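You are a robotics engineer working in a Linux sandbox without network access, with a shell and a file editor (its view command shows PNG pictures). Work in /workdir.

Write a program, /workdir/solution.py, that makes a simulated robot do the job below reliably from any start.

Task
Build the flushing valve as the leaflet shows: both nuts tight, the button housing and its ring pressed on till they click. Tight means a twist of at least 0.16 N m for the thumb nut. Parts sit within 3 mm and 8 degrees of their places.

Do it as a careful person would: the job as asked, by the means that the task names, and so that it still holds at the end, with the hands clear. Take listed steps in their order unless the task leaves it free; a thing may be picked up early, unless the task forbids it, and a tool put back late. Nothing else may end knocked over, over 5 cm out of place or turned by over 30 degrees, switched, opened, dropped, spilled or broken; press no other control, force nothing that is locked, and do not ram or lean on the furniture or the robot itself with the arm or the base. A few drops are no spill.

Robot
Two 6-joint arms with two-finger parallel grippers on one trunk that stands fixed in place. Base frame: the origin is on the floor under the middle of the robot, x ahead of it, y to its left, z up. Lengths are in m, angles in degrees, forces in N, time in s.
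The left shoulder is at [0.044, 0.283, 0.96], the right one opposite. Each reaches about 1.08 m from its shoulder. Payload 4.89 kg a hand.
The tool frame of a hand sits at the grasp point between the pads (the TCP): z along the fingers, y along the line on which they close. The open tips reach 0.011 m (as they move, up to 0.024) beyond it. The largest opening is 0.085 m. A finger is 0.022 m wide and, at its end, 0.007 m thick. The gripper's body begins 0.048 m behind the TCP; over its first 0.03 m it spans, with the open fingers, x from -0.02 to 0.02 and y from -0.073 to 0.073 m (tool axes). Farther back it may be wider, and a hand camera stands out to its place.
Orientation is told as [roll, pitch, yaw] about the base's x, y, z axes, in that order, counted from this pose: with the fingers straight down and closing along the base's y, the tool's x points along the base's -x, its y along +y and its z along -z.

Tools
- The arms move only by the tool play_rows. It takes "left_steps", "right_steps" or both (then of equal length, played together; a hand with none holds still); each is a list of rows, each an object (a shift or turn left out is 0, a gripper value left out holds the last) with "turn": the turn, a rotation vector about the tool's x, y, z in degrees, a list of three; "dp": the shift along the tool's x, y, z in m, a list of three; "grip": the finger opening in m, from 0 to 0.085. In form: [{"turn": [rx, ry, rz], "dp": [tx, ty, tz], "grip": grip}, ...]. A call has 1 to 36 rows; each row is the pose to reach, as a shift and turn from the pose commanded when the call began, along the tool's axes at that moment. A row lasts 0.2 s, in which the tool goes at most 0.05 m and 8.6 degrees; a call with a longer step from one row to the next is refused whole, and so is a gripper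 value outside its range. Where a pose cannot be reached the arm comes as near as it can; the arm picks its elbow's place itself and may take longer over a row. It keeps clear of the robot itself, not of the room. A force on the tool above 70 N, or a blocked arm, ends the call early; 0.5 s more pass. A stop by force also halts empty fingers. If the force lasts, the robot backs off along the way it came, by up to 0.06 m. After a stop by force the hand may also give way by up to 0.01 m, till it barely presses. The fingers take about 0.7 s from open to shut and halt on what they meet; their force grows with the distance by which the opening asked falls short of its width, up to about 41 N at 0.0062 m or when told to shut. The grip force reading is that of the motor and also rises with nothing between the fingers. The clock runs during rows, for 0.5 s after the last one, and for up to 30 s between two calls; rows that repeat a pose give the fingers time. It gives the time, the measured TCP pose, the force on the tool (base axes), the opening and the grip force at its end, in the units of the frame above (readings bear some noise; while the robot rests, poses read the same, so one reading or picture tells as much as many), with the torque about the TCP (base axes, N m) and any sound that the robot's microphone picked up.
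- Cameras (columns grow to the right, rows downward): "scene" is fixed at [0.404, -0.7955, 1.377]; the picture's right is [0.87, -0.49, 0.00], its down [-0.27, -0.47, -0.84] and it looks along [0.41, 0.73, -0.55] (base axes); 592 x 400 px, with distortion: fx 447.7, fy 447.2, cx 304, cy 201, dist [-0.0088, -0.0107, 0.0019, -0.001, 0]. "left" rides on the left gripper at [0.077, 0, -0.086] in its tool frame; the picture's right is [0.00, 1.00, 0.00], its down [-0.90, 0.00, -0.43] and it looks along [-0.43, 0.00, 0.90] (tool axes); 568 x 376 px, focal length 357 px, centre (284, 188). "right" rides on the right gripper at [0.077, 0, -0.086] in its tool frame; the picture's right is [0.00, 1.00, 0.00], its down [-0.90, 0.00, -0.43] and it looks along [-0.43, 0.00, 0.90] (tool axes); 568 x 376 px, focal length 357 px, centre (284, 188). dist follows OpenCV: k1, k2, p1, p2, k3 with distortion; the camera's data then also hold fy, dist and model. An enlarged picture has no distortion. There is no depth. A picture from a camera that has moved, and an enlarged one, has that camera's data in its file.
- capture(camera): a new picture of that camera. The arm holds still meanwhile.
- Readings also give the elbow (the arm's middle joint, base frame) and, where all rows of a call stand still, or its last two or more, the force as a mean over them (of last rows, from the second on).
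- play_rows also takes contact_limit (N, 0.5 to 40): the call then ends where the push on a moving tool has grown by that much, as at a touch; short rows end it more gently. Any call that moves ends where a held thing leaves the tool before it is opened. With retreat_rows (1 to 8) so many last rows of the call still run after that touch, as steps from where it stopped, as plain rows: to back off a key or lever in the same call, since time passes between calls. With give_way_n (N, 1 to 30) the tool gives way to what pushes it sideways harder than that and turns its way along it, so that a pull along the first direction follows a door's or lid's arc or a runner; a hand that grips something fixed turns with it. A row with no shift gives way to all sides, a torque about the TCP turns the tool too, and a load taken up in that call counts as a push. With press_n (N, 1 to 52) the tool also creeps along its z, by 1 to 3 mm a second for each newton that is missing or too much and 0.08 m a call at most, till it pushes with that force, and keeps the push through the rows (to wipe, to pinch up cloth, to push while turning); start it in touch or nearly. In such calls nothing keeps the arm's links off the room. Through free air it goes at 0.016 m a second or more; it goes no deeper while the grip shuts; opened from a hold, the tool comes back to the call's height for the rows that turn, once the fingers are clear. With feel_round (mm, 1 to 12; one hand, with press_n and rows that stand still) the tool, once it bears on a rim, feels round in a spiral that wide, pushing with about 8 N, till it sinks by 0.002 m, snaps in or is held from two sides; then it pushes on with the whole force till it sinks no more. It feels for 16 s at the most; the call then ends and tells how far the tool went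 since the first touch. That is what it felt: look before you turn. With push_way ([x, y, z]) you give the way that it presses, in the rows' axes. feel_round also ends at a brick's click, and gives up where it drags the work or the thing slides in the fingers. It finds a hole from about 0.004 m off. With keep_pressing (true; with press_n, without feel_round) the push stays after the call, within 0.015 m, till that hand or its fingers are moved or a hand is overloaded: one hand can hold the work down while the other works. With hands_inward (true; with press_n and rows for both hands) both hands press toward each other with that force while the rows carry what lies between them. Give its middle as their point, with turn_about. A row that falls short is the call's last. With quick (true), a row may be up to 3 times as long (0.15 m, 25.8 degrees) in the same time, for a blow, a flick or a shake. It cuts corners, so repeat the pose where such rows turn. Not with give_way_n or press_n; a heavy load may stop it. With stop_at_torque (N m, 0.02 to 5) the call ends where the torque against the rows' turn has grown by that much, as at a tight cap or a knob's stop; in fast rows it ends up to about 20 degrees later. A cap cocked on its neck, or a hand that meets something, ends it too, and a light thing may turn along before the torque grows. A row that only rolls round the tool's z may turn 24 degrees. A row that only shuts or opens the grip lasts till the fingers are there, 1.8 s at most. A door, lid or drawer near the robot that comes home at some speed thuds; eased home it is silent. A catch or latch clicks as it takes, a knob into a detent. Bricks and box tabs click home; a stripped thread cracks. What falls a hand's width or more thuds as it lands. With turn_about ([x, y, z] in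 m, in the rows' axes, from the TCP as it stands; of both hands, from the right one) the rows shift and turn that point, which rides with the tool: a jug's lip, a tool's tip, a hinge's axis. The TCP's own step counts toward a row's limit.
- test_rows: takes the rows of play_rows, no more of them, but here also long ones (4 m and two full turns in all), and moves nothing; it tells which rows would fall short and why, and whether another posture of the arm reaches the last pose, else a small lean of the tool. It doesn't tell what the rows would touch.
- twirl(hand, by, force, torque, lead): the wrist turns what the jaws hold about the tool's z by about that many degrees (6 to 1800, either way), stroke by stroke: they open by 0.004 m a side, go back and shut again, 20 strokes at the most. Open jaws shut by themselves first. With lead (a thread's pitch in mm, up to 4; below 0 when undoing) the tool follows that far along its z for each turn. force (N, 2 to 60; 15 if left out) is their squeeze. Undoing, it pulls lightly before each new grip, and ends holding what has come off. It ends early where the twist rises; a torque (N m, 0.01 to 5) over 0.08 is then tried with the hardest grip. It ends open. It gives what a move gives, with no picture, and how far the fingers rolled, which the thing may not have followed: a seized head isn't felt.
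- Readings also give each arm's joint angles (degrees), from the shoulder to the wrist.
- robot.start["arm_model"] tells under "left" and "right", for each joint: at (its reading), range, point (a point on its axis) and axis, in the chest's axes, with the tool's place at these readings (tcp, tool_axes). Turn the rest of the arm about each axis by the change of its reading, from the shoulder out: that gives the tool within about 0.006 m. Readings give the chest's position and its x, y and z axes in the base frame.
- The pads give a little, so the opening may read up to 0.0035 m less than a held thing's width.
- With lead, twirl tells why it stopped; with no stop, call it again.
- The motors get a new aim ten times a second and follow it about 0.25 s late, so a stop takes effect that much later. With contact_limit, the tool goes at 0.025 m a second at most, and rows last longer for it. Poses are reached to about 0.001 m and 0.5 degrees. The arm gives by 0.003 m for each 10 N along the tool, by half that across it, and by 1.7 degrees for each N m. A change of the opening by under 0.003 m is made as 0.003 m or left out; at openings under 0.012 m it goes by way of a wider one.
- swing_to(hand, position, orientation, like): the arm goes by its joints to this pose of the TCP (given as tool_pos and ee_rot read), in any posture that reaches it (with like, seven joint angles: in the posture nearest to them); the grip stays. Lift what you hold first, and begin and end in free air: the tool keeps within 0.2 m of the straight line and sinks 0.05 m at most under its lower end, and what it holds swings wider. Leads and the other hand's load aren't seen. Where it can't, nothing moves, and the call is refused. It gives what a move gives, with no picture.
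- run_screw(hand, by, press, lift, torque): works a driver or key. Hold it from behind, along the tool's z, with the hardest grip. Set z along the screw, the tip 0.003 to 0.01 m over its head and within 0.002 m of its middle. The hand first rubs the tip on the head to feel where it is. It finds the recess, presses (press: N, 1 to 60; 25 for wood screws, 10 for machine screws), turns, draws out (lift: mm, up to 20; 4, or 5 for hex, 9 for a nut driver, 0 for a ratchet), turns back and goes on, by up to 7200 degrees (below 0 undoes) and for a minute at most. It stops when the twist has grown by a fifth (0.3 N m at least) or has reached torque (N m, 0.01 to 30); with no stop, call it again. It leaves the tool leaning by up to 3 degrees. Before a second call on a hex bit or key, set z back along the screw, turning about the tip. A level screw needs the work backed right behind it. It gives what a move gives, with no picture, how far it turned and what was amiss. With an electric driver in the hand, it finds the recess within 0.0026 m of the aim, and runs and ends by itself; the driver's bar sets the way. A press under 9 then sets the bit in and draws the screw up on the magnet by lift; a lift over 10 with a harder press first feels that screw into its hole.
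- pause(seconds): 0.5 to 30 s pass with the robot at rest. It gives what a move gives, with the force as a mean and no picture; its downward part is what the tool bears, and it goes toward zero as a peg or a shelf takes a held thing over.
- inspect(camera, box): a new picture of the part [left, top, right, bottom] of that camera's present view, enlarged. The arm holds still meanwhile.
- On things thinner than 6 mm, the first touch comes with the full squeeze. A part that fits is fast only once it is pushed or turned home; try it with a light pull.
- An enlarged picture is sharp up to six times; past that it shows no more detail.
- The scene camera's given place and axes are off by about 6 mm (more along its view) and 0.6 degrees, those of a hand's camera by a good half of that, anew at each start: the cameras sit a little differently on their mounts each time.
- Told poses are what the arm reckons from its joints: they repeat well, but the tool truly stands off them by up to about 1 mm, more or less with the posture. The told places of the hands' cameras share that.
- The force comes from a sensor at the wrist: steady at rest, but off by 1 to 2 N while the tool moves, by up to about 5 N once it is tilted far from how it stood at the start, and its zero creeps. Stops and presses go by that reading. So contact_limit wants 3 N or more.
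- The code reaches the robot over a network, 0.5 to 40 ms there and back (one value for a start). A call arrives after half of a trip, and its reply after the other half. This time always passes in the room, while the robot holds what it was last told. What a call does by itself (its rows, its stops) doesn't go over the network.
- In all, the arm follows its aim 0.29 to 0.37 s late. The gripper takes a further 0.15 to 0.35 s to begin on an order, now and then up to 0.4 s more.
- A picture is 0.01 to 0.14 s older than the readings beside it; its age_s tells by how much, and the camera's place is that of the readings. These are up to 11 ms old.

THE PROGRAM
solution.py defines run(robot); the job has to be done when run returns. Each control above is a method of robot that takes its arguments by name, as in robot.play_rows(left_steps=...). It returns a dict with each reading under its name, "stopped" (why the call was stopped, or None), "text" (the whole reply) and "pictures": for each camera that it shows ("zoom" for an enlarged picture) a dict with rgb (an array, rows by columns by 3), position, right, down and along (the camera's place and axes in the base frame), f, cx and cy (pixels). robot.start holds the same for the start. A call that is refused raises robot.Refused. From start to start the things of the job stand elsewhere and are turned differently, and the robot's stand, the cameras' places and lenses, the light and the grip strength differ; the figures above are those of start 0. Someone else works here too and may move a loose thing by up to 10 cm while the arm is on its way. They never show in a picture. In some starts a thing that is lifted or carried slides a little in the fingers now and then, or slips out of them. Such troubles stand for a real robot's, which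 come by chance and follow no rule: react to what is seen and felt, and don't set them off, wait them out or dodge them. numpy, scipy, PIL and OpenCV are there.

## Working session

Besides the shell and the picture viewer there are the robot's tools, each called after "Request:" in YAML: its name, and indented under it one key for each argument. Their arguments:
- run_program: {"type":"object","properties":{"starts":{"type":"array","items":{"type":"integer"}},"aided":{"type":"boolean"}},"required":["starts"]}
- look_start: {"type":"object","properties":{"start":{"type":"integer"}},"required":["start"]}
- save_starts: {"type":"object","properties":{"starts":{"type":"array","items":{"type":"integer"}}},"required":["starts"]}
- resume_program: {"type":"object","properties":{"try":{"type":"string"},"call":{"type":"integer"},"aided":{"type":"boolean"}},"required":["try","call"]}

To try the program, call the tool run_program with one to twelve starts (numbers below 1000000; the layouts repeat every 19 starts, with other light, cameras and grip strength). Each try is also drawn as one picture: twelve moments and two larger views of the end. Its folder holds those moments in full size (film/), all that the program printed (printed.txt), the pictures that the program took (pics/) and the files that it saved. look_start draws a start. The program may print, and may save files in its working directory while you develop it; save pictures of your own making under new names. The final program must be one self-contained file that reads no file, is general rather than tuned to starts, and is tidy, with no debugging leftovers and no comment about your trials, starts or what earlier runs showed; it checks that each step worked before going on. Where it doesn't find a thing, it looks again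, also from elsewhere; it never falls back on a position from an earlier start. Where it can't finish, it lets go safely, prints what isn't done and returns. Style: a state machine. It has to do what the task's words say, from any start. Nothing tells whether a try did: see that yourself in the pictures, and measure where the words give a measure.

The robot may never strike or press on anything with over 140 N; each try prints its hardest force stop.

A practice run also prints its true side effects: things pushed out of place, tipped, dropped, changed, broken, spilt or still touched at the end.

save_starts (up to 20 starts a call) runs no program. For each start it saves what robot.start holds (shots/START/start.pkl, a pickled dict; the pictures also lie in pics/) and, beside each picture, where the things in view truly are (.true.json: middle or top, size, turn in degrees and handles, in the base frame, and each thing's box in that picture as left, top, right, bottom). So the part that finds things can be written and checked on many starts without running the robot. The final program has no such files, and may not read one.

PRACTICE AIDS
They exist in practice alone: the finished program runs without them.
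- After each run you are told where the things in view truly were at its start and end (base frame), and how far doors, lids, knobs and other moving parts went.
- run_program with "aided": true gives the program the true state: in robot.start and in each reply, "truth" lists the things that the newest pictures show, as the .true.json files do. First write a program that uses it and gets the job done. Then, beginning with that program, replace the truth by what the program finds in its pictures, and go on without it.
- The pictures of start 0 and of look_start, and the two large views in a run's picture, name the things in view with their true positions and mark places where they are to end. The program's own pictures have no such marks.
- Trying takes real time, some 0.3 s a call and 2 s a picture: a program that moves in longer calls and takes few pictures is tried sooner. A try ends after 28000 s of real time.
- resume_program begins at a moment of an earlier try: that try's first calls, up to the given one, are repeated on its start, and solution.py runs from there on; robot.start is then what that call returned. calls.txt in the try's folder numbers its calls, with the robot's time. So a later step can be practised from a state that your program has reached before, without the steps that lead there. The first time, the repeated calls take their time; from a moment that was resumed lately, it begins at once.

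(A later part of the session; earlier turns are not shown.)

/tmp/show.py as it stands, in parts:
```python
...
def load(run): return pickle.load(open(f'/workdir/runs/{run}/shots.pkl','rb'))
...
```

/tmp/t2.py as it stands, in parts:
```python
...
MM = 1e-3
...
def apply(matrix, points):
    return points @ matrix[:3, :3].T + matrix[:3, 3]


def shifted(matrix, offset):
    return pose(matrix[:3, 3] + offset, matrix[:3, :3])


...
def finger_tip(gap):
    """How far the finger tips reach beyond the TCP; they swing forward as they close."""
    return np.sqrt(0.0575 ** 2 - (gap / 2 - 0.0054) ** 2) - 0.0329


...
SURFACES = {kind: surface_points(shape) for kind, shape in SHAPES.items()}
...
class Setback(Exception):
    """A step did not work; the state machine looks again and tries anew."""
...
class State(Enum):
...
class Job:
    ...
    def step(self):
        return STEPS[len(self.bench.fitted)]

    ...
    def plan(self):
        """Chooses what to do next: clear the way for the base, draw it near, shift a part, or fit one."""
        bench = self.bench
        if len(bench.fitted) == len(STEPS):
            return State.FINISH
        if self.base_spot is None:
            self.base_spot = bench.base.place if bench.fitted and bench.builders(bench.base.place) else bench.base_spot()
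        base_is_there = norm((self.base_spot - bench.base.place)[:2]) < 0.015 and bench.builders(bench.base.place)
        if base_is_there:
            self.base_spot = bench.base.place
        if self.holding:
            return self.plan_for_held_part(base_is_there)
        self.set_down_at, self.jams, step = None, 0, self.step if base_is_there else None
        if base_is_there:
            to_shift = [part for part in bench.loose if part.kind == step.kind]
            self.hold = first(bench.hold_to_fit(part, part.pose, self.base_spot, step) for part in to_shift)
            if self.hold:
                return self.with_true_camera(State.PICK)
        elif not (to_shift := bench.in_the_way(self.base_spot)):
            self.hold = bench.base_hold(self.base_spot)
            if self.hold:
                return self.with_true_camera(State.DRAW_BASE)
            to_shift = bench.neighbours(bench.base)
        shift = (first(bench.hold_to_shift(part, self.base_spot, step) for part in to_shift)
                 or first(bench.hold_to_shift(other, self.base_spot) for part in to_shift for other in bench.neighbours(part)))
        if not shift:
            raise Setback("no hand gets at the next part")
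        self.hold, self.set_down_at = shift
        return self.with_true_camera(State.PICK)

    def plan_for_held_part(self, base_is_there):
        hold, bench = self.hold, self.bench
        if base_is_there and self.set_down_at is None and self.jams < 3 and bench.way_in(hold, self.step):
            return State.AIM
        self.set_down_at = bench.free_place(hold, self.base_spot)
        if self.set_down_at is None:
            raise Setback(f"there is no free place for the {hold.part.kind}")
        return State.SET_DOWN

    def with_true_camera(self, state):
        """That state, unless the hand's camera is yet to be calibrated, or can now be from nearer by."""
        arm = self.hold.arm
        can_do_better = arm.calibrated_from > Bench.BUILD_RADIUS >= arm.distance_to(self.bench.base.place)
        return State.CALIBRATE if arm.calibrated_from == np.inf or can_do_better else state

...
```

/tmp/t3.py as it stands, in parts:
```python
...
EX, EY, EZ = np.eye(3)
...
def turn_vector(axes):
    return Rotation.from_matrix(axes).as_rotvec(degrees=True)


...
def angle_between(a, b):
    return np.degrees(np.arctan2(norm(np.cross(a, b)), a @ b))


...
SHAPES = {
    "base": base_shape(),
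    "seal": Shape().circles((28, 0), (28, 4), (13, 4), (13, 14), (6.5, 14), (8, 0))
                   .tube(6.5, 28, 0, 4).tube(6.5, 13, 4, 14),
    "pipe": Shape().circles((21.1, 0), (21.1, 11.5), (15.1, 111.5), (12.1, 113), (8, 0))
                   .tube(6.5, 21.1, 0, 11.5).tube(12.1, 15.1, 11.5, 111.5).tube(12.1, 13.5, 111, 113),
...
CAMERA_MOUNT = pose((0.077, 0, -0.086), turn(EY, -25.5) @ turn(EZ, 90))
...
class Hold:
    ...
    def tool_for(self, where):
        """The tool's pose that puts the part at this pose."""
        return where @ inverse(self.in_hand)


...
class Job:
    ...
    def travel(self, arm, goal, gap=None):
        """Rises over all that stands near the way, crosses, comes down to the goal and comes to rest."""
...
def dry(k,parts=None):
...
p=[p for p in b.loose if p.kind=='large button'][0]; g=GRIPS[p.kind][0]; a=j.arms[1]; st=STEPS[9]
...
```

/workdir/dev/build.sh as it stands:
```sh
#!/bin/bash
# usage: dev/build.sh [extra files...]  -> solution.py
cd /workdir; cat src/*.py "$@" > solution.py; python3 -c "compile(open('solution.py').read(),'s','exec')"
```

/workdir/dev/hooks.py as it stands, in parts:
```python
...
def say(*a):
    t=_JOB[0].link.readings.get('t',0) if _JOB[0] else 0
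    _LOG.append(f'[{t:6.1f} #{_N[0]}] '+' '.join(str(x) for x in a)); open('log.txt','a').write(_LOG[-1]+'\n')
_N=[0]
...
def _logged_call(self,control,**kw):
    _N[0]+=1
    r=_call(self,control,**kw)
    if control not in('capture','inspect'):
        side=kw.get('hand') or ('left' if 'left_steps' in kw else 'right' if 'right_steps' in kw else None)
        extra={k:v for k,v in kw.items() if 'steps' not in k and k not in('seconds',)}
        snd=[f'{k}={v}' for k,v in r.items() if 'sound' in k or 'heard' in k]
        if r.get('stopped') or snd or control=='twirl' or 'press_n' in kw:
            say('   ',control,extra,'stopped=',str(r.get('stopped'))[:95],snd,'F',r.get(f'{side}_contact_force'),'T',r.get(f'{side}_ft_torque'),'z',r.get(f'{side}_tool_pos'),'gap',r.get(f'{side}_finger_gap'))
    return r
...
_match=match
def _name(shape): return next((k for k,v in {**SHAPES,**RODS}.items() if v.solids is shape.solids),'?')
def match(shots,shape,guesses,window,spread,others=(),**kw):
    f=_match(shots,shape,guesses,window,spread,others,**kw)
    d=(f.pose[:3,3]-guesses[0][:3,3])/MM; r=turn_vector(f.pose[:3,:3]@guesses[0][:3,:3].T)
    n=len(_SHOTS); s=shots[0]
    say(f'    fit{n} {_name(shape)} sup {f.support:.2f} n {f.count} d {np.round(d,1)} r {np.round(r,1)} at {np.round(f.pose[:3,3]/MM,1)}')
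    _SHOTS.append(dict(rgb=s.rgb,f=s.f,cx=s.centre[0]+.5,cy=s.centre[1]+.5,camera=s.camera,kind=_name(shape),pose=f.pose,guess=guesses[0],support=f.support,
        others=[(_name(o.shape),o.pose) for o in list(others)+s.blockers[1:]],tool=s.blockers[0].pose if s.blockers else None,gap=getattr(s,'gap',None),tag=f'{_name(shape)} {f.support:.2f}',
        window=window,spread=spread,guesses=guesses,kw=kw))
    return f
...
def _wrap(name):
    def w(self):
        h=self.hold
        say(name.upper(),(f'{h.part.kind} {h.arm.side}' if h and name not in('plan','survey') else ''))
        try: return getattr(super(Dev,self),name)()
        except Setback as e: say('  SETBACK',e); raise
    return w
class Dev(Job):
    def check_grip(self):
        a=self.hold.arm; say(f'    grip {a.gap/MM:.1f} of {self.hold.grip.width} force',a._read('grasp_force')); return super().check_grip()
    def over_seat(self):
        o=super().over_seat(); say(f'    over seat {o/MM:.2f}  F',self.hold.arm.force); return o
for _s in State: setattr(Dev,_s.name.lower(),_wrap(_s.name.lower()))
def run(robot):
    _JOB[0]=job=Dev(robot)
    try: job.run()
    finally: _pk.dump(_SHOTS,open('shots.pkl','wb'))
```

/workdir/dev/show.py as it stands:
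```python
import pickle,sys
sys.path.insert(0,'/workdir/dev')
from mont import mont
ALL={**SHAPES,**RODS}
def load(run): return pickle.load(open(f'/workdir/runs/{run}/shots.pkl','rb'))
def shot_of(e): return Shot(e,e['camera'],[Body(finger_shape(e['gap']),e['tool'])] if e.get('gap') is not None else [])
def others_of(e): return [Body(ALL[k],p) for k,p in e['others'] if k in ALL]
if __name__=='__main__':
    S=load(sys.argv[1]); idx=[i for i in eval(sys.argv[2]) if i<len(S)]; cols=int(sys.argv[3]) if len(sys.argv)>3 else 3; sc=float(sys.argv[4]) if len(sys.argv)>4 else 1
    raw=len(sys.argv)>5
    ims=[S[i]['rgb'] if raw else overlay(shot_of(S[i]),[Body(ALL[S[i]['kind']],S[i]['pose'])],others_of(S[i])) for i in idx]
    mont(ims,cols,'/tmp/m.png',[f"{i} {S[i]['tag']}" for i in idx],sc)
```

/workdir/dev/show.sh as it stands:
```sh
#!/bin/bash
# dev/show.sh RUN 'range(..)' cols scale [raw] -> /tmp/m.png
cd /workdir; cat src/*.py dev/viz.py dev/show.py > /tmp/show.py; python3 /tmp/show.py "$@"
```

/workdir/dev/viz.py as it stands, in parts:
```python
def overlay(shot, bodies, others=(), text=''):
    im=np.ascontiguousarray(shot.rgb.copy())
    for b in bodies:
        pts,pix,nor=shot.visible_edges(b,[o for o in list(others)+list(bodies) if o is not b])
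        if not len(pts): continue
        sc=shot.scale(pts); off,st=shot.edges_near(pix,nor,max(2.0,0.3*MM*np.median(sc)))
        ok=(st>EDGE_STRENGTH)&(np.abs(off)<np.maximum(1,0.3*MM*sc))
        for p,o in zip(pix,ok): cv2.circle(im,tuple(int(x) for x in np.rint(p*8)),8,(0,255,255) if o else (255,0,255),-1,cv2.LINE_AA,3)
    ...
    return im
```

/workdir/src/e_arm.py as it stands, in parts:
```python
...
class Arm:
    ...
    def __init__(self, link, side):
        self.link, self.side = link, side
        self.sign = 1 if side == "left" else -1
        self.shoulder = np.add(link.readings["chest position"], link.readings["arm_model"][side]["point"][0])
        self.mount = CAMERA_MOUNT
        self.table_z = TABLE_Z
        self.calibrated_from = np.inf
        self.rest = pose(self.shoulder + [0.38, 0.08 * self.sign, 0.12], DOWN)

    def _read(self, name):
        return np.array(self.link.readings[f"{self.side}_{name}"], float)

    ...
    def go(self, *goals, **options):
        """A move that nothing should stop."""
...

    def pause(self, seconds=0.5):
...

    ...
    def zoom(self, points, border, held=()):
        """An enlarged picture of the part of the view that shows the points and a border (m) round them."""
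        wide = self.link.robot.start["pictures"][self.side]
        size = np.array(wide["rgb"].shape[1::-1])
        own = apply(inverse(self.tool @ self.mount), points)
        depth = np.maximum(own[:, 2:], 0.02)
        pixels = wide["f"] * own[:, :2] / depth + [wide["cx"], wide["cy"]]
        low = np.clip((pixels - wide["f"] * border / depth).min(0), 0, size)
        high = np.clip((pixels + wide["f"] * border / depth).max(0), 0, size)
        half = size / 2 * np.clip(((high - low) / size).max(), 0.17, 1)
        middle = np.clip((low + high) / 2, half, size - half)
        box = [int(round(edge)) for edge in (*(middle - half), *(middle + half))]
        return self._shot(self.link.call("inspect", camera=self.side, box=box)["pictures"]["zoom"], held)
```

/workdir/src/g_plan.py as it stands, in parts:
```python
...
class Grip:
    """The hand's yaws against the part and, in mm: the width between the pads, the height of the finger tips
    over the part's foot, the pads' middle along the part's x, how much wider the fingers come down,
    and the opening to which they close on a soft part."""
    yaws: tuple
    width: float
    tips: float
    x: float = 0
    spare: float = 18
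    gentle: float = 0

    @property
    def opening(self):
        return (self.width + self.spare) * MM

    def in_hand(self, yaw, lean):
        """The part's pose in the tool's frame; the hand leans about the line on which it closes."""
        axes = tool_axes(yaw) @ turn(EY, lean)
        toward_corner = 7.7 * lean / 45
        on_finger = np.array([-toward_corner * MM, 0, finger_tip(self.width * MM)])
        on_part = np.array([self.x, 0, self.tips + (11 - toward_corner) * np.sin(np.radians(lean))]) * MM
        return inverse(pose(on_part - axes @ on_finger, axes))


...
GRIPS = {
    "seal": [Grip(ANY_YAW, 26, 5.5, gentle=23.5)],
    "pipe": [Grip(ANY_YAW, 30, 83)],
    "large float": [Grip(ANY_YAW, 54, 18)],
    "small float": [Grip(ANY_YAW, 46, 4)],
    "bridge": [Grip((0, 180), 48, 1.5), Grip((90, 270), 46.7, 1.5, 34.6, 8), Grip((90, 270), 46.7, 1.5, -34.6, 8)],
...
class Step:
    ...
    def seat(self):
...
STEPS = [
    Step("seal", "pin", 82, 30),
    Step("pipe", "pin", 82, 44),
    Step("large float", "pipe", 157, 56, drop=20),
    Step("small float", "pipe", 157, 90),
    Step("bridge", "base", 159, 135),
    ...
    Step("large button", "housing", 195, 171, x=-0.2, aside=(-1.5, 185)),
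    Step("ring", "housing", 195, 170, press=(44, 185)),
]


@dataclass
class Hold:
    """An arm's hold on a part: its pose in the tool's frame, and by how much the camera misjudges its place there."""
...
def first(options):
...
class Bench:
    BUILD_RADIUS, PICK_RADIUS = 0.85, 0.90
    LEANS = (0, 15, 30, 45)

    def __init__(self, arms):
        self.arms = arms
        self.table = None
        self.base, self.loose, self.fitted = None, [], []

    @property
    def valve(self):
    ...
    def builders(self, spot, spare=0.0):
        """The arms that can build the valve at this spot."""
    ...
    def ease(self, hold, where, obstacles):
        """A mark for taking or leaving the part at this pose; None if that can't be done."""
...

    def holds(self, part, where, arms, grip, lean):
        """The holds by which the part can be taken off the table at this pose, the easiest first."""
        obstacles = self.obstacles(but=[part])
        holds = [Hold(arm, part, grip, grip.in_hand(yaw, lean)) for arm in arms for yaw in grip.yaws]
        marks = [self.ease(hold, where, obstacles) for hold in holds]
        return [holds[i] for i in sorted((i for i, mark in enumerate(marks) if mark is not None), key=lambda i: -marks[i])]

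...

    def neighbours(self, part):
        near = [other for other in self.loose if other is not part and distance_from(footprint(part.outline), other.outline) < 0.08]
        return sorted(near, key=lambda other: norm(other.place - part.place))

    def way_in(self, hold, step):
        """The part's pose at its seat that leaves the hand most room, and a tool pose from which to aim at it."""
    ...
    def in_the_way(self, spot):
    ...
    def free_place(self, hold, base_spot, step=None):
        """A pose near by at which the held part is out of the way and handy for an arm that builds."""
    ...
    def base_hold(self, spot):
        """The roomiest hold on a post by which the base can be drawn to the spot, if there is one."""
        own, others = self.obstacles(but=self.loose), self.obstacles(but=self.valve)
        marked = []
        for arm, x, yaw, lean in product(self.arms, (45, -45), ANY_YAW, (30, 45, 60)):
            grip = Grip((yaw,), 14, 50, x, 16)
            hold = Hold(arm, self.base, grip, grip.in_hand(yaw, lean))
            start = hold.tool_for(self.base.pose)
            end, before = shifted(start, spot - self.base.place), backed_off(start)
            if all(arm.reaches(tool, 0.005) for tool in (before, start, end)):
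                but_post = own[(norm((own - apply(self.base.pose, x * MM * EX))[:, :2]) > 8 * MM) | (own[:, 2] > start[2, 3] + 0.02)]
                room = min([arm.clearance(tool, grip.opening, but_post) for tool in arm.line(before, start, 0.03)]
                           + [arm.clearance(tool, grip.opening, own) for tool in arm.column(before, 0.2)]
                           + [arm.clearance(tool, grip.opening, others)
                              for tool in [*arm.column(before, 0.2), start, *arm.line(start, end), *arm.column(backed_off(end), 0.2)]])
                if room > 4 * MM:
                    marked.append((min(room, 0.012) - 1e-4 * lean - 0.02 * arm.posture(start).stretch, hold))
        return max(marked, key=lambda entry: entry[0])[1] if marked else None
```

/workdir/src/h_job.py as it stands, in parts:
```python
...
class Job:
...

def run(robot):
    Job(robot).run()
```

```bash
cd /workdir; python3 - <<'E'
def sub(f,a,b):
    s=open(f).read(); assert s.count(a)==1,(f,a,s.count(a)); open(f,'w').write(s.replace(a,b))
def between(f,a,b,new):
    s=open(f).read(); i=s.index(a); j=s.index(b,i); open(f,'w').write(s[:i]+new+s[j:])
f='src/g_plan.py'
sub(f,'''    and the opening to which they close on a soft part."""''','''    the opening to which they close on a soft part, and how much farther they reach along the fingers."""''')
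sub(f,"    gentle: float = 0\n","    gentle: float = 0\n    deeper: float = 0\n")
sub(f,"toward_corner = 7.7 * lean / 45","toward_corner = 7.7 * min(1, lean / 45)")
sub(f,"finger_tip(self.width * MM)])","finger_tip(self.width * MM) - self.deeper * MM])")
sub(f,"grip = Grip((yaw,), 14, 50, x, 16)","grip = Grip((yaw,), 14, 55, x, 16, deeper=5)")
sub(f,'''press=(44, 185)),
]
''','''press=(44, 185)),
]
FINISHED_VALVE = np.vstack([SURFACES["base"]] + [apply(step.seat, SURFACES[step.kind]) for step in STEPS])
''')
sub(f,"LEANS = (0, 15, 30, 45)","LEANS = (0, 15, 30, 45, 60)")
between(f,'    def holds(self, part','    def neighbours(','''    def holds(self, part, where, arms, grip, lean, obstacles):
        """The holds by which the part can be taken off the table at this pose, the easiest first."""
        holds = [Hold(arm, part, grip, grip.in_hand(yaw, lean)) for arm in arms for yaw in grip.yaws]
        marks = [self.ease(hold, where, obstacles) for hold in holds]
        return [holds[i] for i in sorted((i for i, mark in enumerate(marks) if mark is not None), key=lambda i: -marks[i])]

    def hold_to_fit(self, part, where, base_spot, step=None):
        """An upright hold by which an arm that builds can take the part, however far the valve has grown,
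        and carry it to this step's seat."""
        valve = apply(shifted(self.base.pose, base_spot - self.base.place), FINISHED_VALVE)
        obstacles = np.vstack([self.obstacles(but=[part, *self.valve]), valve])
        holds = self.holds(part, where, self.builders(base_spot), GRIPS[part.kind][0], 0, obstacles)
        return next((hold for hold in holds if step is None or self.way_in(hold, step)), None)

    def hold_to_shift(self, part, base_spot, step=None):
        """A hold that leans as little as may be and a pose to which it can shift the part, if there are any."""
        for leans, grip in product((self.LEANS[:-1], self.LEANS[-1:]), GRIPS[part.kind]):
            for lean in leans:
                for hold in self.holds(part, part.pose, self.arms, grip, lean, self.obstacles(but=[part]))[:4]:
                    where = self.free_place(hold, base_spot, step)
                    if where is not None:
                        return hold, where
        return None

''')
f='src/h_job.py'
between(f,'''        self.set_down_at, self.jams, step =''','    def plan_for_held_part(','''        self.set_down_at, self.jams = None, 0
        return self.plan_for_next_part() if base_is_there else self.plan_for_base()

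    def plan_for_base(self):
        bench = self.bench
        if blocking := bench.in_the_way(self.base_spot):
            return self.plan_to_shift(blocking)
        self.hold = bench.base_hold(self.base_spot)
        return self.with_true_camera(State.DRAW_BASE) if self.hold else self.plan_to_shift(bench.neighbours(bench.base))

    def plan_for_next_part(self):
        """Far and awkward parts are brought near first, while the valve is still low."""
        bench, spot = self.bench, self.base_spot
        awkward = (part for part in bench.loose if not bench.fitted and not bench.hold_to_fit(part, part.pose, spot))
        if shift := first(bench.hold_to_shift(part, spot) for part in awkward):
            self.hold, self.set_down_at = shift
            return self.with_true_camera(State.PICK)
        parts = [part for part in bench.loose if part.kind == self.step.kind]
        self.hold = first(bench.hold_to_fit(part, part.pose, spot, self.step) for part in parts)
        return self.with_true_camera(State.PICK) if self.hold else self.plan_to_shift(parts, self.step)

    def plan_to_shift(self, parts, step=None):
        """Shifts one of these parts, or else a part that keeps the hands from them."""
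        bench, spot = self.bench, self.base_spot
        shift = (first(bench.hold_to_shift(part, spot, step) for part in parts)
                 or first(bench.hold_to_shift(other, spot) for part in parts for other in bench.neighbours(part)))
        if not shift:
            raise Setback("no hand gets at what is needed next")
        self.hold, self.set_down_at = shift
        return self.with_true_camera(State.PICK)

''')
E
cat > dev/dry.sh <<'E'
#!/bin/bash
cd /workdir; cat src/*.py dev/truth.py dev/t2.py > /tmp/t2.py; (python3 /tmp/t2.py 'range(0,19,2)' > /tmp/o1 2>&1 & python3 /tmp/t2.py 'range(1,19,2)' > /tmp/o2 2>&1; wait); sort -n /tmp/o1 /tmp/o2
E
chmod +x dev/dry.sh; dev/dry.sh | sed 's/cal [lr][0-9.]*; //g'
```

```text
0 n=12; pipe:l0 g0 17cm; large float:l0 g0 26cm; drag l45 [-15. -15.]; cal r0.83 9.5s
1 n=12; seal:l0 g0 20cm; small float:r15 g0 7cm; large button:r15 g0 25cm 5.0s
2 n=12; pipe:l0 g0 8cm; large button:l0 g0 15cm; drag r60 [-16.   4.]; cal l0.83 7.4s
3 n=12; pipe:l15 g0 16cm; large float:l0 g0 17cm; bridge:r15 g0 27cm; small button:r15 g0 7cm; housing:r15 g0 17cm 5.0s
4 n=12; drag l60 [-8. -7.]; seal:l0 g0 14cm; cal r0.83 5.3s
5 n=12; drag r60 [-2. -2.]; large float:r15 g0 7cm 4.2s
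6 n=12; pipe:r0 g0 14cm; small button:r0 g0 13cm; drag r60 [-9.  3.]; large button:l30 g0 18cm 7.8s
7 n=12; small float:l0 g0 22cm; nut:r0 g0 7cm; drag r60 [-13.   5.]; pipe:l15 g0 5cm; cal r0.82 8.2s
8 n=12; small button:l0 g0 10cm; nut:r0 g0 4cm; drag l60 [-11.  -2.]; pipe:l15 g0 4cm; bridge:r15 g0 20cm 8.5s
9 n=12; pipe:l45 g0 33cm; cal r0.84 5.2s
10 n=12; seal:l0 g0 6cm; pipe:l30 g0 37cm; small button:r0 g1 4cm; small float:l0 g0 14cm 6.7s
11 n=12; small button:l0 g0 16cm; drag l60 [-12.   1.]; cal r0.83 5.9s
12 n=12; seal:l15 g0 5cm; bridge:r30 g1 11cm; small button:r15 g0 8cm 9.0s
13 n=12; drag r60 [-7.  1.]; bridge:r15 g0 5cm; nut:l30 g0 14cm; nut:r45 g0 18cm 4.6s
14 n=12; drag l60 [-14.   1.]; small button:r15 g0 4cm; cal l0.79 8.1s
15 n=12; pipe:l30 g0 14cm; bridge:l45 g1 30cm; housing:r0 g0 6cm 5.7s
16 n=12; drag r60 [-4. -6.]; pipe:l0 g0 15cm; small float:r0 g0 9cm; bridge:r0 g2 6cm 6.0s
17 n=12; seal:l0 g0 10cm; pipe:l15 g0 17cm; drag r60 [-15.  16.]; nut:l15 g0 21cm; small button:r0 g0 3cm 9.4s
18 n=12; drag r60 [-8. -7.]; large float:l0 g0 18cm; cal r0.83 5.9s
```

```bash
cd /workdir; python3 - <<'E'
f='dev/hooks.py'; s=open(f).read()
s=s.replace("def match(shots,shape,guesses,window,spread,others=(),**kw):\n    f=_match(shots,","def match(s,shape,guesses,window,spread,others=(),**kw):\n    f=_match(s,")
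s=s.replace("n=len(_SHOTS); s=shots[0]","n=len(_SHOTS)").replace(" n {f.count}","")
s=s.replace("str(r.get('stopped'))[:95]","str(r.get('stopped')).split('): ')[-1][:70]")
s=s.replace("""class Dev(Job):
""","""class Dev(Job):
    def measure_in_hand(self):
        h=self.hold; a=h.in_hand; super().measure_in_hand(); b=h.in_hand
        say('    in hand change',np.round((b-a)[:3,3]/MM,2),np.round(turn_vector(b[:3,:3]@a[:3,:3].T),1),'bias',np.round(h.misjudged/MM,1))
""")
s=s.replace("""        try: return getattr(super(Dev,self),name)()
""","""        try:
            t0=_time.process_time(); r=getattr(super(Dev,self),name)()
            if name=='plan': say('    ->',r.name,self.hold and (self.hold.part.kind,self.hold.arm.side,round(angle_between(self.hold.in_hand[:3,2],-EZ))),None if self.set_down_at is None else np.round(self.set_down_at[:2,3],3),f'{_time.process_time()-t0:.1f}s'); _keep(self,r)
            if name=='check': say('    seated off',np.round((h.part.pose-self.seat)[:3,3]/MM,2))
            return r
""")
s=s.replace("def run(robot):","""def _keep(job,state):
    robot=job.link.robot; job.link.robot=None; rd=job.link.readings; job.link.readings={k:v for k,v in rd.items() if k!='pictures'}
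    st={k:v for k,v in robot.start.items() if k!='truth'}
    try: _KEPT[_N[0]]=_dill((job,state,st))
    finally: job.link.robot=robot; job.link.readings=rd
_KEPT={}
def _dill(x):
    import io
    class P(_pk.Pickler):
        def persistent_id(s,o):
            if isinstance(o,type) and globals().get(o.__name__) is o and o.__module__==Job.__module__: return ('c',o.__name__)
            if isinstance(o,State): return ('s',o.name)
            if isinstance(o,Shape): return next((('h',k) for k,v in SHAPES.items() if v is o),None)
            if isinstance(o,np.ndarray) and o.dtype==np.uint8 and o.ndim==3: return ('z',o.shape)
    b=io.BytesIO(); P(b).dump(x); return b.getvalue()
def _undill(b):
    import io
    class U(_pk.Unpickler):
        def persistent_load(s,i): return {'c':lambda n:globals()[n],'s':lambda n:State[n],'h':lambda n:SHAPES[n],'z':lambda n:np.zeros(n,np.uint8)}[i[0]](i[1])
    return U(io.BytesIO(b)).load()
def run(robot):""")
s=s.replace("finally: _pk.dump(_SHOTS,open('shots.pkl','wb'))","finally: _pk.dump(_SHOTS,open('shots.pkl','wb')); _pk.dump(_KEPT,open('kept.pkl','wb'))")
open(f,'w').write(s)
E
dev/build.sh dev/truth.py dev/hooks.py
```

```text
(no output)
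```

Request:
run_program:
  starts: [4,12]

```text
start 4: the program crashed; ended at 0 s after 0 calls; force stops 0; side effects: none; picture: runs/014_start4/film.png
truly, at the start (base frame, m): flushing valve base middle [0.944, -0.124, 0.819], turned 152.0 degrees; valve seal middle [0.884, 0.117, 0.747], turned 175.0 degrees; overflow pipe middle [0.735, -0.193, 0.796], turned -109.0 degrees; large float middle [0.728, 0.181, 0.757], turned -172.0 degrees; small float middle [0.767, 0.049, 0.75], turned -45.0 degrees; valve bridge middle [0.912, -0.444, 0.745], turned 169.0 degrees; large button middle [0.905, -0.325, 0.752], turned -119.0 degrees; small button middle [0.96, -0.345, 0.752], turned -11.0 degrees; thumb nut middle [0.671, -0.09, 0.748], turned 152.0 degrees; thumb nut middle [0.742, -0.127, 0.748], turned -104.0 degrees; button housing middle [0.672, -0.372, 0.758], turned 119.0 degrees; button ring middle [0.819, -0.53, 0.747], turned 6.0 degrees
truly, at the end (base frame, m): flushing valve base middle [0.944, -0.124, 0.819], turned 152.0 degrees; valve seal middle [0.884, 0.117, 0.747], turned 175.0 degrees; overflow pipe middle [0.735, -0.193, 0.796], turned -109.0 degrees; large float middle [0.728, 0.181, 0.757], turned -172.0 degrees; small float middle [0.767, 0.049, 0.75], turned -45.0 degrees; valve bridge middle [0.912, -0.444, 0.745], turned 169.0 degrees; large button middle [0.905, -0.325, 0.752], turned -119.0 degrees; small button middle [0.96, -0.345, 0.752], turned -11.0 degrees; thumb nut middle [0.671, -0.09, 0.748], turned 152.0 degrees; thumb nut middle [0.742, -0.127, 0.748], turned -104.0 degrees; button housing middle [0.672, -0.372, 0.758], turned 119.0 degrees; button ring middle [0.819, -0.53, 0.747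], turned 6.0 degrees
Traceback (most recent call last):
  File "solution.py", line 1669, in run
    try: job.run()
         ~~~~~~~^^
  File "solution.py", line 1184, in run
    state = getattr(self, state.name.lower())()
  File "solution.py", line 1632, in w
    t0=_time.process_time(); r=getattr(super(Dev,self),name)()
                               ~~~~~~~~~~~~~~~~~~~~~~~~~~~~~^^
  File "solution.py", line 1294, in survey
    bench, held = self.bench, [self.hold.part] * self.holding
                               ^^^^^^^^^^^^^^
AttributeError: 'NoneType' object has no attribute 'part'

start 12: the program crashed; ended at 0 s after 0 calls; force stops 0; side effects: none; picture: runs/014_start12/film.png
truly, at the start (base frame, m): flushing valve base middle [0.71, 0.022, 0.819], turned 4.0 degrees; valve seal middle [0.925, 0.075, 0.747], turned -145.0 degrees; overflow pipe middle [0.841, -0.022, 0.796], turned 118.0 degrees; large float middle [0.811, 0.195, 0.757], turned -95.0 degrees; small float middle [0.677, 0.158, 0.75], turned -37.0 degrees; valve bridge middle [0.994, -0.13, 0.745], turned 88.0 degrees; large button middle [0.782, -0.231, 0.752], turned -45.0 degrees; small button middle [0.937, -0.028, 0.752], turned -27.0 degrees; thumb nut middle [0.721, -0.137, 0.748], turned -160.0 degrees; thumb nut middle [0.73, -0.264, 0.748], turned 176.0 degrees; button housing middle [0.912, -0.381, 0.758], turned -86.0 degrees; button ring middle [0.95, -0.271, 0.747], turned 36.0 degrees
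truly, at the end (base frame, m): flushing valve base middle [0.71, 0.022, 0.819], turned 4.0 degrees; valve seal middle [0.925, 0.075, 0.747], turned -145.0 degrees; overflow pipe middle [0.841, -0.022, 0.796], turned 118.0 degrees; large float middle [0.811, 0.195, 0.757], turned -95.0 degrees; small float middle [0.677, 0.158, 0.75], turned -37.0 degrees; valve bridge middle [0.994, -0.13, 0.745], turned 88.0 degrees; large button middle [0.782, -0.231, 0.752], turned -45.0 degrees; small button middle [0.937, -0.028, 0.752], turned -27.0 degrees; thumb nut middle [0.721, -0.137, 0.748], turned -160.0 degrees; thumb nut middle [0.73, -0.264, 0.748], turned 176.0 degrees; button housing middle [0.912, -0.381, 0.758], turned -86.0 degrees; button ring middle [0.95, -0.271, 0.747], turned 36.0 degrees
Traceback (most recent call last):
  File "solution.py", line 1669, in run
    try: job.run()
         ~~~~~~~^^
  File "solution.py", line 1184, in run
    state = getattr(self, state.name.lower())()
  File "solution.py", line 1632, in w
    t0=_time.process_time(); r=getattr(super(Dev,self),name)()
                               ~~~~~~~~~~~~~~~~~~~~~~~~~~~~~^^
  File "solution.py", line 1294, in survey
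    bench, held = self.bench, [self.hold.part] * self.holding
                               ^^^^^^^^^^^^^^
AttributeError: 'NoneType' object has no attribute 'part'
```

```bash
cd /workdir; sed -i 's/bench, held = self.bench, \[self.hold.part\] \* self.holding/bench, held = self.bench, [self.hold.part] if self.holding else []/' src/h_job.py; dev/build.sh dev/truth.py dev/hooks.py; python3 -m pyflakes solution.py 2>&1 | head -5; python3 -c "import mujoco" 2>&1 | tail -1
```

```text
python3.13: No module named pyflakes
```

Request:
run_program:
  starts: [12]

```text
start 12: the program ran to its end; ended at 670 s after 445 calls; force stops 0; side effects: none; picture: runs/015_start12/film.png
truly, at the start (base frame, m): flushing valve base middle [0.71, 0.022, 0.819], turned 4.0 degrees; valve seal middle [0.925, 0.075, 0.747], turned -145.0 degrees; overflow pipe middle [0.841, -0.022, 0.796], turned 118.0 degrees; large float middle [0.811, 0.195, 0.757], turned -95.0 degrees; small float middle [0.677, 0.158, 0.75], turned -37.0 degrees; valve bridge middle [0.994, -0.13, 0.745], turned 88.0 degrees; large button middle [0.782, -0.231, 0.752], turned -45.0 degrees; small button middle [0.937, -0.028, 0.752], turned -27.0 degrees; thumb nut middle [0.721, -0.137, 0.748], turned -160.0 degrees; thumb nut middle [0.73, -0.264, 0.748], turned 176.0 degrees; button housing middle [0.912, -0.381, 0.758], turned -86.0 degrees; button ring middle [0.95, -0.271, 0.747], turned 36.0 degrees
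truly, at the end (base frame, m): 
aim: the seal is not seen in the fingers
pick: the seal is not where it was
pick: the seal is not where it was
pick: the seal is not where it was
pick: the seal is not where it was
pick: the seal is not where it was
pick: the seal is not where it was
Not done: seal, pipe, large float, small float, bridge, nut, nut, housing, small button, large button, ring
```

```bash
cd /workdir; awk '/RECOVER/{n++} n<2' runs/015_start12/log.txt | cut -c1-170 | grep -v "fit.* base sup" | head -130
```

```text
[   0.0 #0] SURVEY 
[   7.1 #6]     fit0 small float sup 0.93 d [ 2.5 -5.9 -5.2] r [0. 0. 0.] at [677.5 159.1 734.8]
[   7.1 #6]     fit1 small button sup 0.44 d [-8.   1.4 -0.5] r [ -0.   -0.  -58.8] at [669.8 166.4 739.5]
[   7.1 #7]     fit2 large float sup 0.89 d [ 7.  -3.6 -6.2] r [-0.   0.2 -0. ] at [812.  196.4 733.8]
[   7.1 #7]     fit3 housing sup 0.23 d [-3.9  4.6 -0.8] r [0.1 0.1 0. ] at [801.1 204.6 739.2]
[   7.1 #7]     fit4 ring sup 0.36 d [12.2 -8.2 -1.7] r [-0.   0.1 -0. ] at [822.2 186.8 738.3]
[   7.1 #8]     fit5 seal sup 0.99 d [11.1 -7.9 -5. ] r [0.1 0.2 0. ] at [926.1  77.1 735. ]
[  18.2 #15]     fit6 bridge sup 0.28 d [ 2.7  0.9 -0.2] r [-0.   0.   3.2] at [752.7  25.9 739.8]
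[  18.2 #16]     fit7 pipe sup 0.91 d [ 1.2 -0.7 -5.7] r [-0.1  0.1 -0. ] at [841.2 -20.7 734.3]
[  18.2 #16]     fit8 housing sup 0.28 d [-5.3 10.1 -0.1] r [0. 0. 0.] at [834.7  -9.9 739.9]
[  18.2 #17]     fit9 nut sup 0.36 d [-6.5 -3.4 -0.4] r [-0.  0. -0.] at [928.5 -28.4 739.6]
[  18.2 #17]     fit10 small button sup 0.87 d [ 0.  -2.  -3.2] r [-0.  -0.1 12.9] at [925.7 -19.2 736.8]
[  18.2 #18]     fit11 bridge sup 0.78 d [ 5.5 -3.9 -6.9] r [-0.   0.2 -1.8] at [ 995.5 -128.9  733.1]
[  18.2 #18]     fit12 housing sup 0.22 d [-11.6   0.8  -1. ] r [-0.   0.1  0. ] at [ 968.4 -144.2  739. ]
[  18.2 #18]     fit13 ring sup 0.20 d [7.4 2.2 0.8] r [-0. -0.  0.] at [ 992.4 -152.8  740.8]
[  23.5 #23]     fit15 nut sup 0.98 d [ 0.5  1.6 -1.9] r [0. 0. 0.] at [ 720.5 -133.4  738.1]
[  23.5 #24]     fit16 large button sup 0.75 d [ 2.6 -4.1 -1.5] r [ 0.1  0.1 54. ] at [ 786.2 -232.2  738.5]
[  33.6 #30]     fit17 nut sup 0.98 d [ 0.5  4.8 -0.1] r [0. 0. 0.] at [ 725.5 -265.2  739.9]
[  33.6 #31]     fit18 housing sup 0.90 d [ 2.1  1.8 -1. ] r [-0.1  0.4 -0. ] at [ 907.1 -383.2  739. ]
[  33.6 #31]     fit19 ring sup 0.52 d [ 0.6 -0.6  4.4] r [-0.1 -0.2 -0. ] at [ 920.6 -380.6  744.4]
[  37.3 #35]     fit20 ring sup 0.94 d [ 0.7  2.  -0.5] r [-0.1  0.1 -0. ] at [ 945.7 -273.   739.5]
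[  44.8 #41] PLAN 
[  44.8 #41]     -> CALIBRATE ('seal', 'left', 15) [0.87 0.08] 3.7s
[  44.8 #41] CALIBRATE seal left
[  97.7 #70]     mount 9 [-1.88  1.87 -6.36] [0.05 0.02 0.11] base [709.9  22.3 741.2] [-7.e-04  4.e-04  1.e+00] miss 0.22
[  97.7 #70] PLAN 
[  97.7 #70]     -> PICK ('seal', 'left', 15) [0.87 0.08] 3.4s
[  97.7 #70] PICK seal left
[ 107.3 #73]     fit30 seal sup 0.97 d [ 3.6 -6.   0.7] r [-0.1  0.   0. ] at [925.4  75.3 740.7]
[ 109.5 #76]     fit31 seal sup 0.98 d [-0.3  0.2 -0.3] r [-0.2  0.   0. ] at [925.1  75.5 740.9]
[ 113.5 #80]     grip 23.6 of 26 force 0.6
[ 114.7 #81]     grip 23.6 of 26 force 0.7
[ 114.7 #81] SET_DOWN seal left
[ 119.7 #83]     grip 23.6 of 26 force 1.0
[ 119.7 #84]     fit32 seal sup 0.77 d [ 0.1 -0.1 -0.6] r [-0.1 -0.   0. ] at [869.9  81.  780.7]
[ 119.7 #84]     in hand change [-0.08 -0.12  0.65] [ 0.   0.1 -0. ] bias [-0.2  0.   0.3]
[ 126.9 #89]     fit33 seal sup 0.99 d [-0.3 -0.1  1.1] r [-0.1  0.  -0. ] at [870.2  79.4 740.8]
[ 126.9 #89] PLAN 
[ 126.9 #89]     -> CALIBRATE ('bridge', 'right', 30) [ 0.9  -0.16] 4.9s
[ 126.9 #89] CALIBRATE bridge right
[ 183.6 #119]     mount 9 [-1.76  2.26  1.89] [-0.1   0.32 -0.17] base [709.9  21.3 740.9] [-2.e-04  8.e-04  1.e+00] miss 0.32
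[ 183.6 #119] PLAN 
[ 183.6 #119]     -> PICK ('bridge', 'right', 30) [ 0.9  -0.16] 4.9s
[ 183.6 #119] PICK bridge right
[ 195.3 #122]     fit43 bridge sup 0.94 d [ 2.2 -6.1  1. ] r [ 0.1  0.  -0.2] at [ 993.5 -130.9  741. ]
[ 197.5 #125]     fit44 bridge sup 0.96 d [ 0.  -0.4  0. ] r [-0.1 -0.   0. ] at [ 993.5 -131.3  740.9]
[ 202.1 #129]     grip 42.0 of 46.7 force 45.5
[ 203.3 #130]     grip 42.0 of 46.7 force 45.4
[ 203.3 #130] SET_DOWN bridge right
[ 208.9 #132]     grip 42.0 of 46.7 force 45.5
[ 208.9 #133]     fit45 bridge sup 0.97 d [-0.  -3.3  0.4] r [-0.2 -0.2 -0.1] at [ 899.4 -163.2  782. ]
[ 208.9 #133]     in hand change [ 0.27  3.27 -0.35] [-0.2  0.2 -0. ] bias [ 0. -0. -0.]
[ 213.1 #134]     play_rows {'contact_limit': 4} stopped= the force on the tool changed by as much as was asked; the commanded p [] F [0.6, 0.6, 1.5] T [-0.06, 0.14, -0.0
[ 216.3 #138]     fit46 bridge sup 0.94 d [-0.1  0.3  0.2] r [0.1 0.  0.1] at [ 900.4 -159.6  741. ]
[ 216.3 #138] PLAN 
[ 216.3 #138]     -> PICK ('seal', 'left', 0) None 8.4s
[ 216.3 #138] PICK seal left
[ 241.2 #145]     fit47 seal sup 0.98 d [ 0.3 -0.4 -0.2] r [0.1 0.1 0. ] at [870.5  78.9 740.9]
[ 243.4 #148]     fit48 seal sup 0.94 d [ 0.3 -0.1 -0.4] r [ 0.1  0.1 -0. ] at [870.8  78.8 740.8]
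[ 247.2 #152]     grip 23.6 of 26 force 1.2
[ 248.4 #153]     grip 24.0 of 26 force 1.2
[ 248.4 #153] AIM seal left
[ 252.2 #154]     play_rows {} stopped= None ['heard=thud'] F [0.5, -0.1, 0.8] T [0.01, 0.08, 0.01] z [0.7399, -0.0049, 0.9475] gap 0.0236
[ 253.2 #155]     grip 23.6 of 26 force 0.1
[ 253.2 #156]     fit49 seal sup 0.24 d [ -0.  -11.8  -0.3] r [-0.9 -1.  -0. ] at [739.5 -17.  916.8]
[ 253.2 #156]     fit50 seal sup 0.36 d [ 3.8  4.5 -3.5] r [ 5.8  6.6 -0. ] at [ 7.433e+02 -8.000e-01  9.136e+02]
[ 253.2 #156]   SETBACK the seal is not seen in the fingers
[ 253.2 #156] RECOVER seal left
[ 256.2 #159] SURVEY 
[ 261.3 #164]     fit51 small float sup 0.92 d [ 1.  -3.   0.2] r [ 0.   0.1 -0. ] at [676.  157.  740.2]
[ 261.3 #164]     fit52 small button sup 0.43 d [-2.6  1.3 -0.4] r [ -0.    0.  -65.5] at [670.2 161.3 739.6]
[ 261.3 #165]     fit53 large float sup 0.87 d [ 0.6  4.4 -0.9] r [-0.   0.2 -0. ] at [810.6 194.4 739.1]
[ 261.3 #165]     fit54 housing sup 0.28 d [-6.6  3.6 -1.3] r [ 0.1  0.1 -0. ] at [803.4 198.6 738.7]
[ 261.3 #165]     fit55 large button sup 0.43 d [-7.4 10.4  0.1] r [ 0.  0. 37.] at [811.2 183.5 740.1]
[ 261.3 #165]     fit56 ring sup 0.36 d [11.4 -5.7  2.8] r [-0.1  0.  -0. ] at [821.4 184.3 742.8]
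[ 261.3 #166]     fit57 seal sup 0.62 d [ 0.6 -2.6  6.1] r [-0.3 -0.1 -0. ] at [880.6  92.4 746.1]
[ 271.5 #173]     fit58 bridge sup 0.26 d [2.2 5.5 0.4] r [-0.  -0.   3.1] at [752.2  30.5 740.4]
[ 271.5 #174]     fit59 nut sup 0.98 d [ 0.4 -2.9  0.1] r [-0.  0.  0.] at [ 720.4 -137.9  740.1]
[ 271.5 #175]     fit60 pipe sup 0.91 d [0.4 2.4 0.2] r [-0.   0.1 -0. ] at [840.4 -22.6 740.2]
[ 271.5 #175]     fit61 bridge sup 0.99 d [ 1.8 -0.  -1. ] r [-0.1 -0.1 -1.5] at [ 901.8 -160.   739. ]
[ 271.5 #175]     fit62 housing sup 0.25 d [ 2.8  3.7 -0.3] r [-0. -0.  0.] at [ 897.8 -176.3  739.7]
[ 271.5 #175]     fit63 ring sup 0.23 d [ 3.5 -3.6 -0.2] r [ 0.  0. -0.] at [ 903.5 -193.6  739.8]
[ 271.5 #176]     fit64 nut sup 0.32 d [-4.7 -2.6  0.1] r [ 0.  0. -0.] at [930.3 -32.6 740.1]
[ 271.5 #176]     fit65 small button sup 1.00 d [ 2.  -0.9 -2.2] r [-0.1 -0.2 12.8] at [927.7 -23.  737.8]
[ 271.5 #177]     fit66 pipe sup 0.91 d [ 0.5  2.2 -0.1] r [ 0.   0.2 -0. ] at [840.5 -22.8 739.9]
[ 271.5 #177]     fit67 housing sup 0.28 d [-5.5  4.6 -1. ] r [-0.  0. -0.] at [834.5 -15.4 739. ]
[ 277.0 #182]     fit69 large button sup 0.94 d [ -0.  -17.2  -2.5] r [  -0.    -0.2 -104.7] at [ 789.1 -240.1  737.5]
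[ 287.2 #188]     fit70 nut sup 0.99 d [ 3.2  0.7 -0.2] r [ 0.  0. -0.] at [ 728.2 -264.3  739.8]
[ 287.2 #189]     fit71 housing sup 0.89 d [ 0.4  3.6 -0.8] r [-0.   0.3  0. ] at [ 910.4 -381.4  739.2]
[ 287.2 #189]     fit72 ring sup 0.52 d [-1.6  1.2  5.1] r [ 0.  -0.2  0. ] at [ 923.4 -378.8  745.1]
[ 291.0 #193]     fit73 ring sup 0.94 d [-1.5 -1.4  0.1] r [ 0.   0.1 -0. ] at [ 948.5 -271.4  740.1]
[ 298.6 #199] PLAN 
[ 298.6 #199]     -> PICK ('seal', 'left', 0) None 8.5s
[ 298.6 #199] PICK seal left
[ 320.8 #205]     fit74 seal sup 0.31 d [-4.6  6.6  0.5] r [-0.  0. -0.] at [879.8  95.1 741.7]
[ 320.8 #205]   SETBACK the seal is not where it was
```

```bash
cd /workdir; dev/show.sh 015_start12 '[32,48,49,57,74]' 3 0.7 raw; sed -n 150,158p runs/015_start12/calls.txt | cut -c1-250; python3 -c "
from PIL import Image
a=Image.open('/tmp/m.png'); print(a.size)"
```

```text
150 245.2 s play_rows
151 246.0 s play_rows
152 247.2 s play_rows
153 248.4 s play_rows
154 252.2 s play_rows
155 253.2 s pause
156 253.2 s inspect
157 255.2 s play_rows
158 256.2 s pause
(1192, 526)
```

View /tmp/m.png

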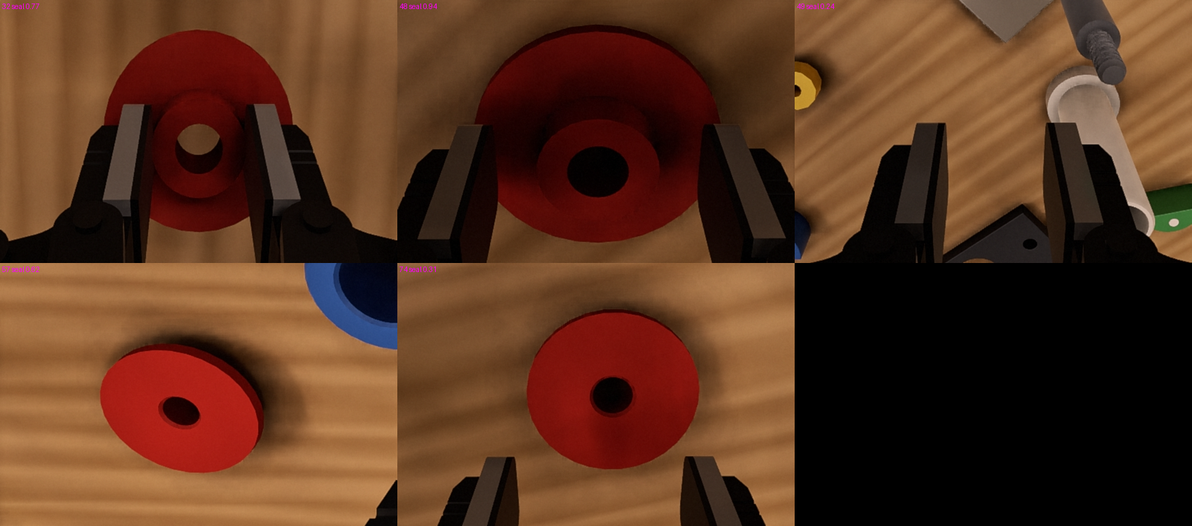

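```bash
cd /workdir; python3 - <<'E'
def sub(f,a,b):
    s=open(f).read(); assert s.count(a)==1,(f,a,s.count(a)); open(f,'w').write(s.replace(a,b))
f='src/e_arm.py'
sub(f,'''        wide = self.link.robot.start["pictures"][self.side]
        size = np.array''','''        wide = self.wide
        size = np.array''')
sub(f,"        self.mount = CAMERA_MOUNT\n",'''        self.wide = link.readings["pictures"][side]
        self.mount = CAMERA_MOUNT
''')
E
cat > dev/resume.py <<'E'

def restore(robot,run,call):
    job,state,st=_undill(_pk.load(open(f'/workdir/runs/{run}/kept.pkl','rb'))[call])
    job.link.robot=robot; _JOB[0]=job; _N[0]=call
    for a in job.arms: a.wide=st['pictures'][a.side]
    robot.start={**st,**{k:v for k,v in robot.start.items() if k!='pictures'}}
    return job,state
def snap(arm,pts,tag,border=0.01):
    s=arm.zoom(pts,border); _SHOTS.append(dict(rgb=s.rgb,f=s.f,cx=s.centre[0]+.5,cy=s.centre[1]+.5,camera=s.camera,tool=arm.tool,gap=arm.gap,tag=tag)); return s
def run(robot):
    job,state=restore(robot,*FROM)
    try: body(job,state) if 'body' in globals() else job.run(state)
    finally: _pk.dump(_SHOTS,open('shots.pkl','wb')); _pk.dump(_KEPT,open('kept.pkl','wb'))
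E
cat > /tmp/x.py <<'E'
FROM=('015_start12',138)
def body(job,state):
    h=job.hold; a=h.arm; p=h.part
    job.travel(a,shifted(h.tool_for(p.pose),0.04*EZ),h.grip.opening); a.go(h.tool_for(p.pose))
    for g in (26,23,20,17,14,11,0):
        a.grip(g*MM); a.pause(1); say('asked',g,'gap',round(a.gap/MM,1),'force',a._read('grasp_force')); snap(a,p.outline,f'{g} {a.gap/MM:.1f}',0.003)
    a.grip(0.04); a.pause(2); snap(a,p.outline,'open',0.003)
E
dev/build.sh dev/truth.py dev/hooks.py dev/resume.py /tmp/x.py
```

```text
(no output)
```

Request:
resume_program:
  try: "015_start12"
  call: 138

```text
start 12: the program ran to its end; ended at 257 s after 31 calls; force stops 0; side effects: none; picture: runs/016_start12/film.png
truly, at the start (base frame, m): flushing valve base middle [0.71, 0.022, 0.819], turned 4.0 degrees; valve seal middle [0.925, 0.075, 0.747], turned -145.0 degrees; overflow pipe middle [0.841, -0.022, 0.796], turned 118.0 degrees; large float middle [0.811, 0.195, 0.757], turned -95.0 degrees; small float middle [0.677, 0.158, 0.75], turned -37.0 degrees; valve bridge middle [0.994, -0.13, 0.745], turned 88.0 degrees; large button middle [0.782, -0.231, 0.752], turned -45.0 degrees; small button middle [0.937, -0.028, 0.752], turned -27.0 degrees; thumb nut middle [0.721, -0.137, 0.748], turned -160.0 degrees; thumb nut middle [0.73, -0.264, 0.748], turned 176.0 degrees; button housing middle [0.912, -0.381, 0.758], turned -86.0 degrees; button ring middle [0.95, -0.271, 0.747], turned 36.0 degrees
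truly, at the end (base frame, m): flushing valve base middle [0.71, 0.022, 0.819], turned 4.0 degrees; valve seal middle [0.871, 0.079, 0.747], turned -148.0 degrees; overflow pipe middle [0.841, -0.022, 0.796], turned 118.0 degrees; large float middle [0.811, 0.195, 0.757], turned -95.0 degrees; small float middle [0.677, 0.158, 0.75], turned -37.0 degrees; valve bridge middle [0.901, -0.159, 0.745], turned 88.0 degrees; large button middle [0.782, -0.231, 0.752], turned -45.0 degrees; small button middle [0.937, -0.028, 0.752], turned -27.0 degrees; thumb nut middle [0.721, -0.137, 0.748], turned -160.0 degrees; thumb nut middle [0.73, -0.264, 0.748], turned 176.0 degrees; button housing middle [0.912, -0.381, 0.758], turned -86.0 degrees; button ring middle [0.95, -0.271, 0.747], turned 36.0 degrees; flushing valve leaflet middle [1.176, -0.057, 0.873], turned -88.0 degrees
```

```bash
cd /workdir; cat runs/016_start12/log.txt; dev/show.sh 016_start12 'range(8)' 4 0.6 raw
```

```text
[ 236.1 #147] asked 26 gap 26.4 force 0.1
[ 239.1 #150] asked 23 gap 21.2 force 1.4
[ 241.2 #152]     play_rows {} stopped= the held thing left the tool; the commanded pose is now the measured o [] F [0.2, 0.0, -0.2] T [-0.01, 0.02, 0.01] z [0.8702, 0.0791, 0.7705] gap 0.024
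[ 242.7 #153] asked 20 gap 20.4 force 2.6
[ 245.3 #156] asked 17 gap 20.8 force 19.7
[ 247.9 #159] asked 14 gap 20.8 force 35.2
[ 250.9 #162] asked 11 gap 21.2 force 45.8
[ 253.3 #165] asked 0 gap 20.8 force 46.0
```

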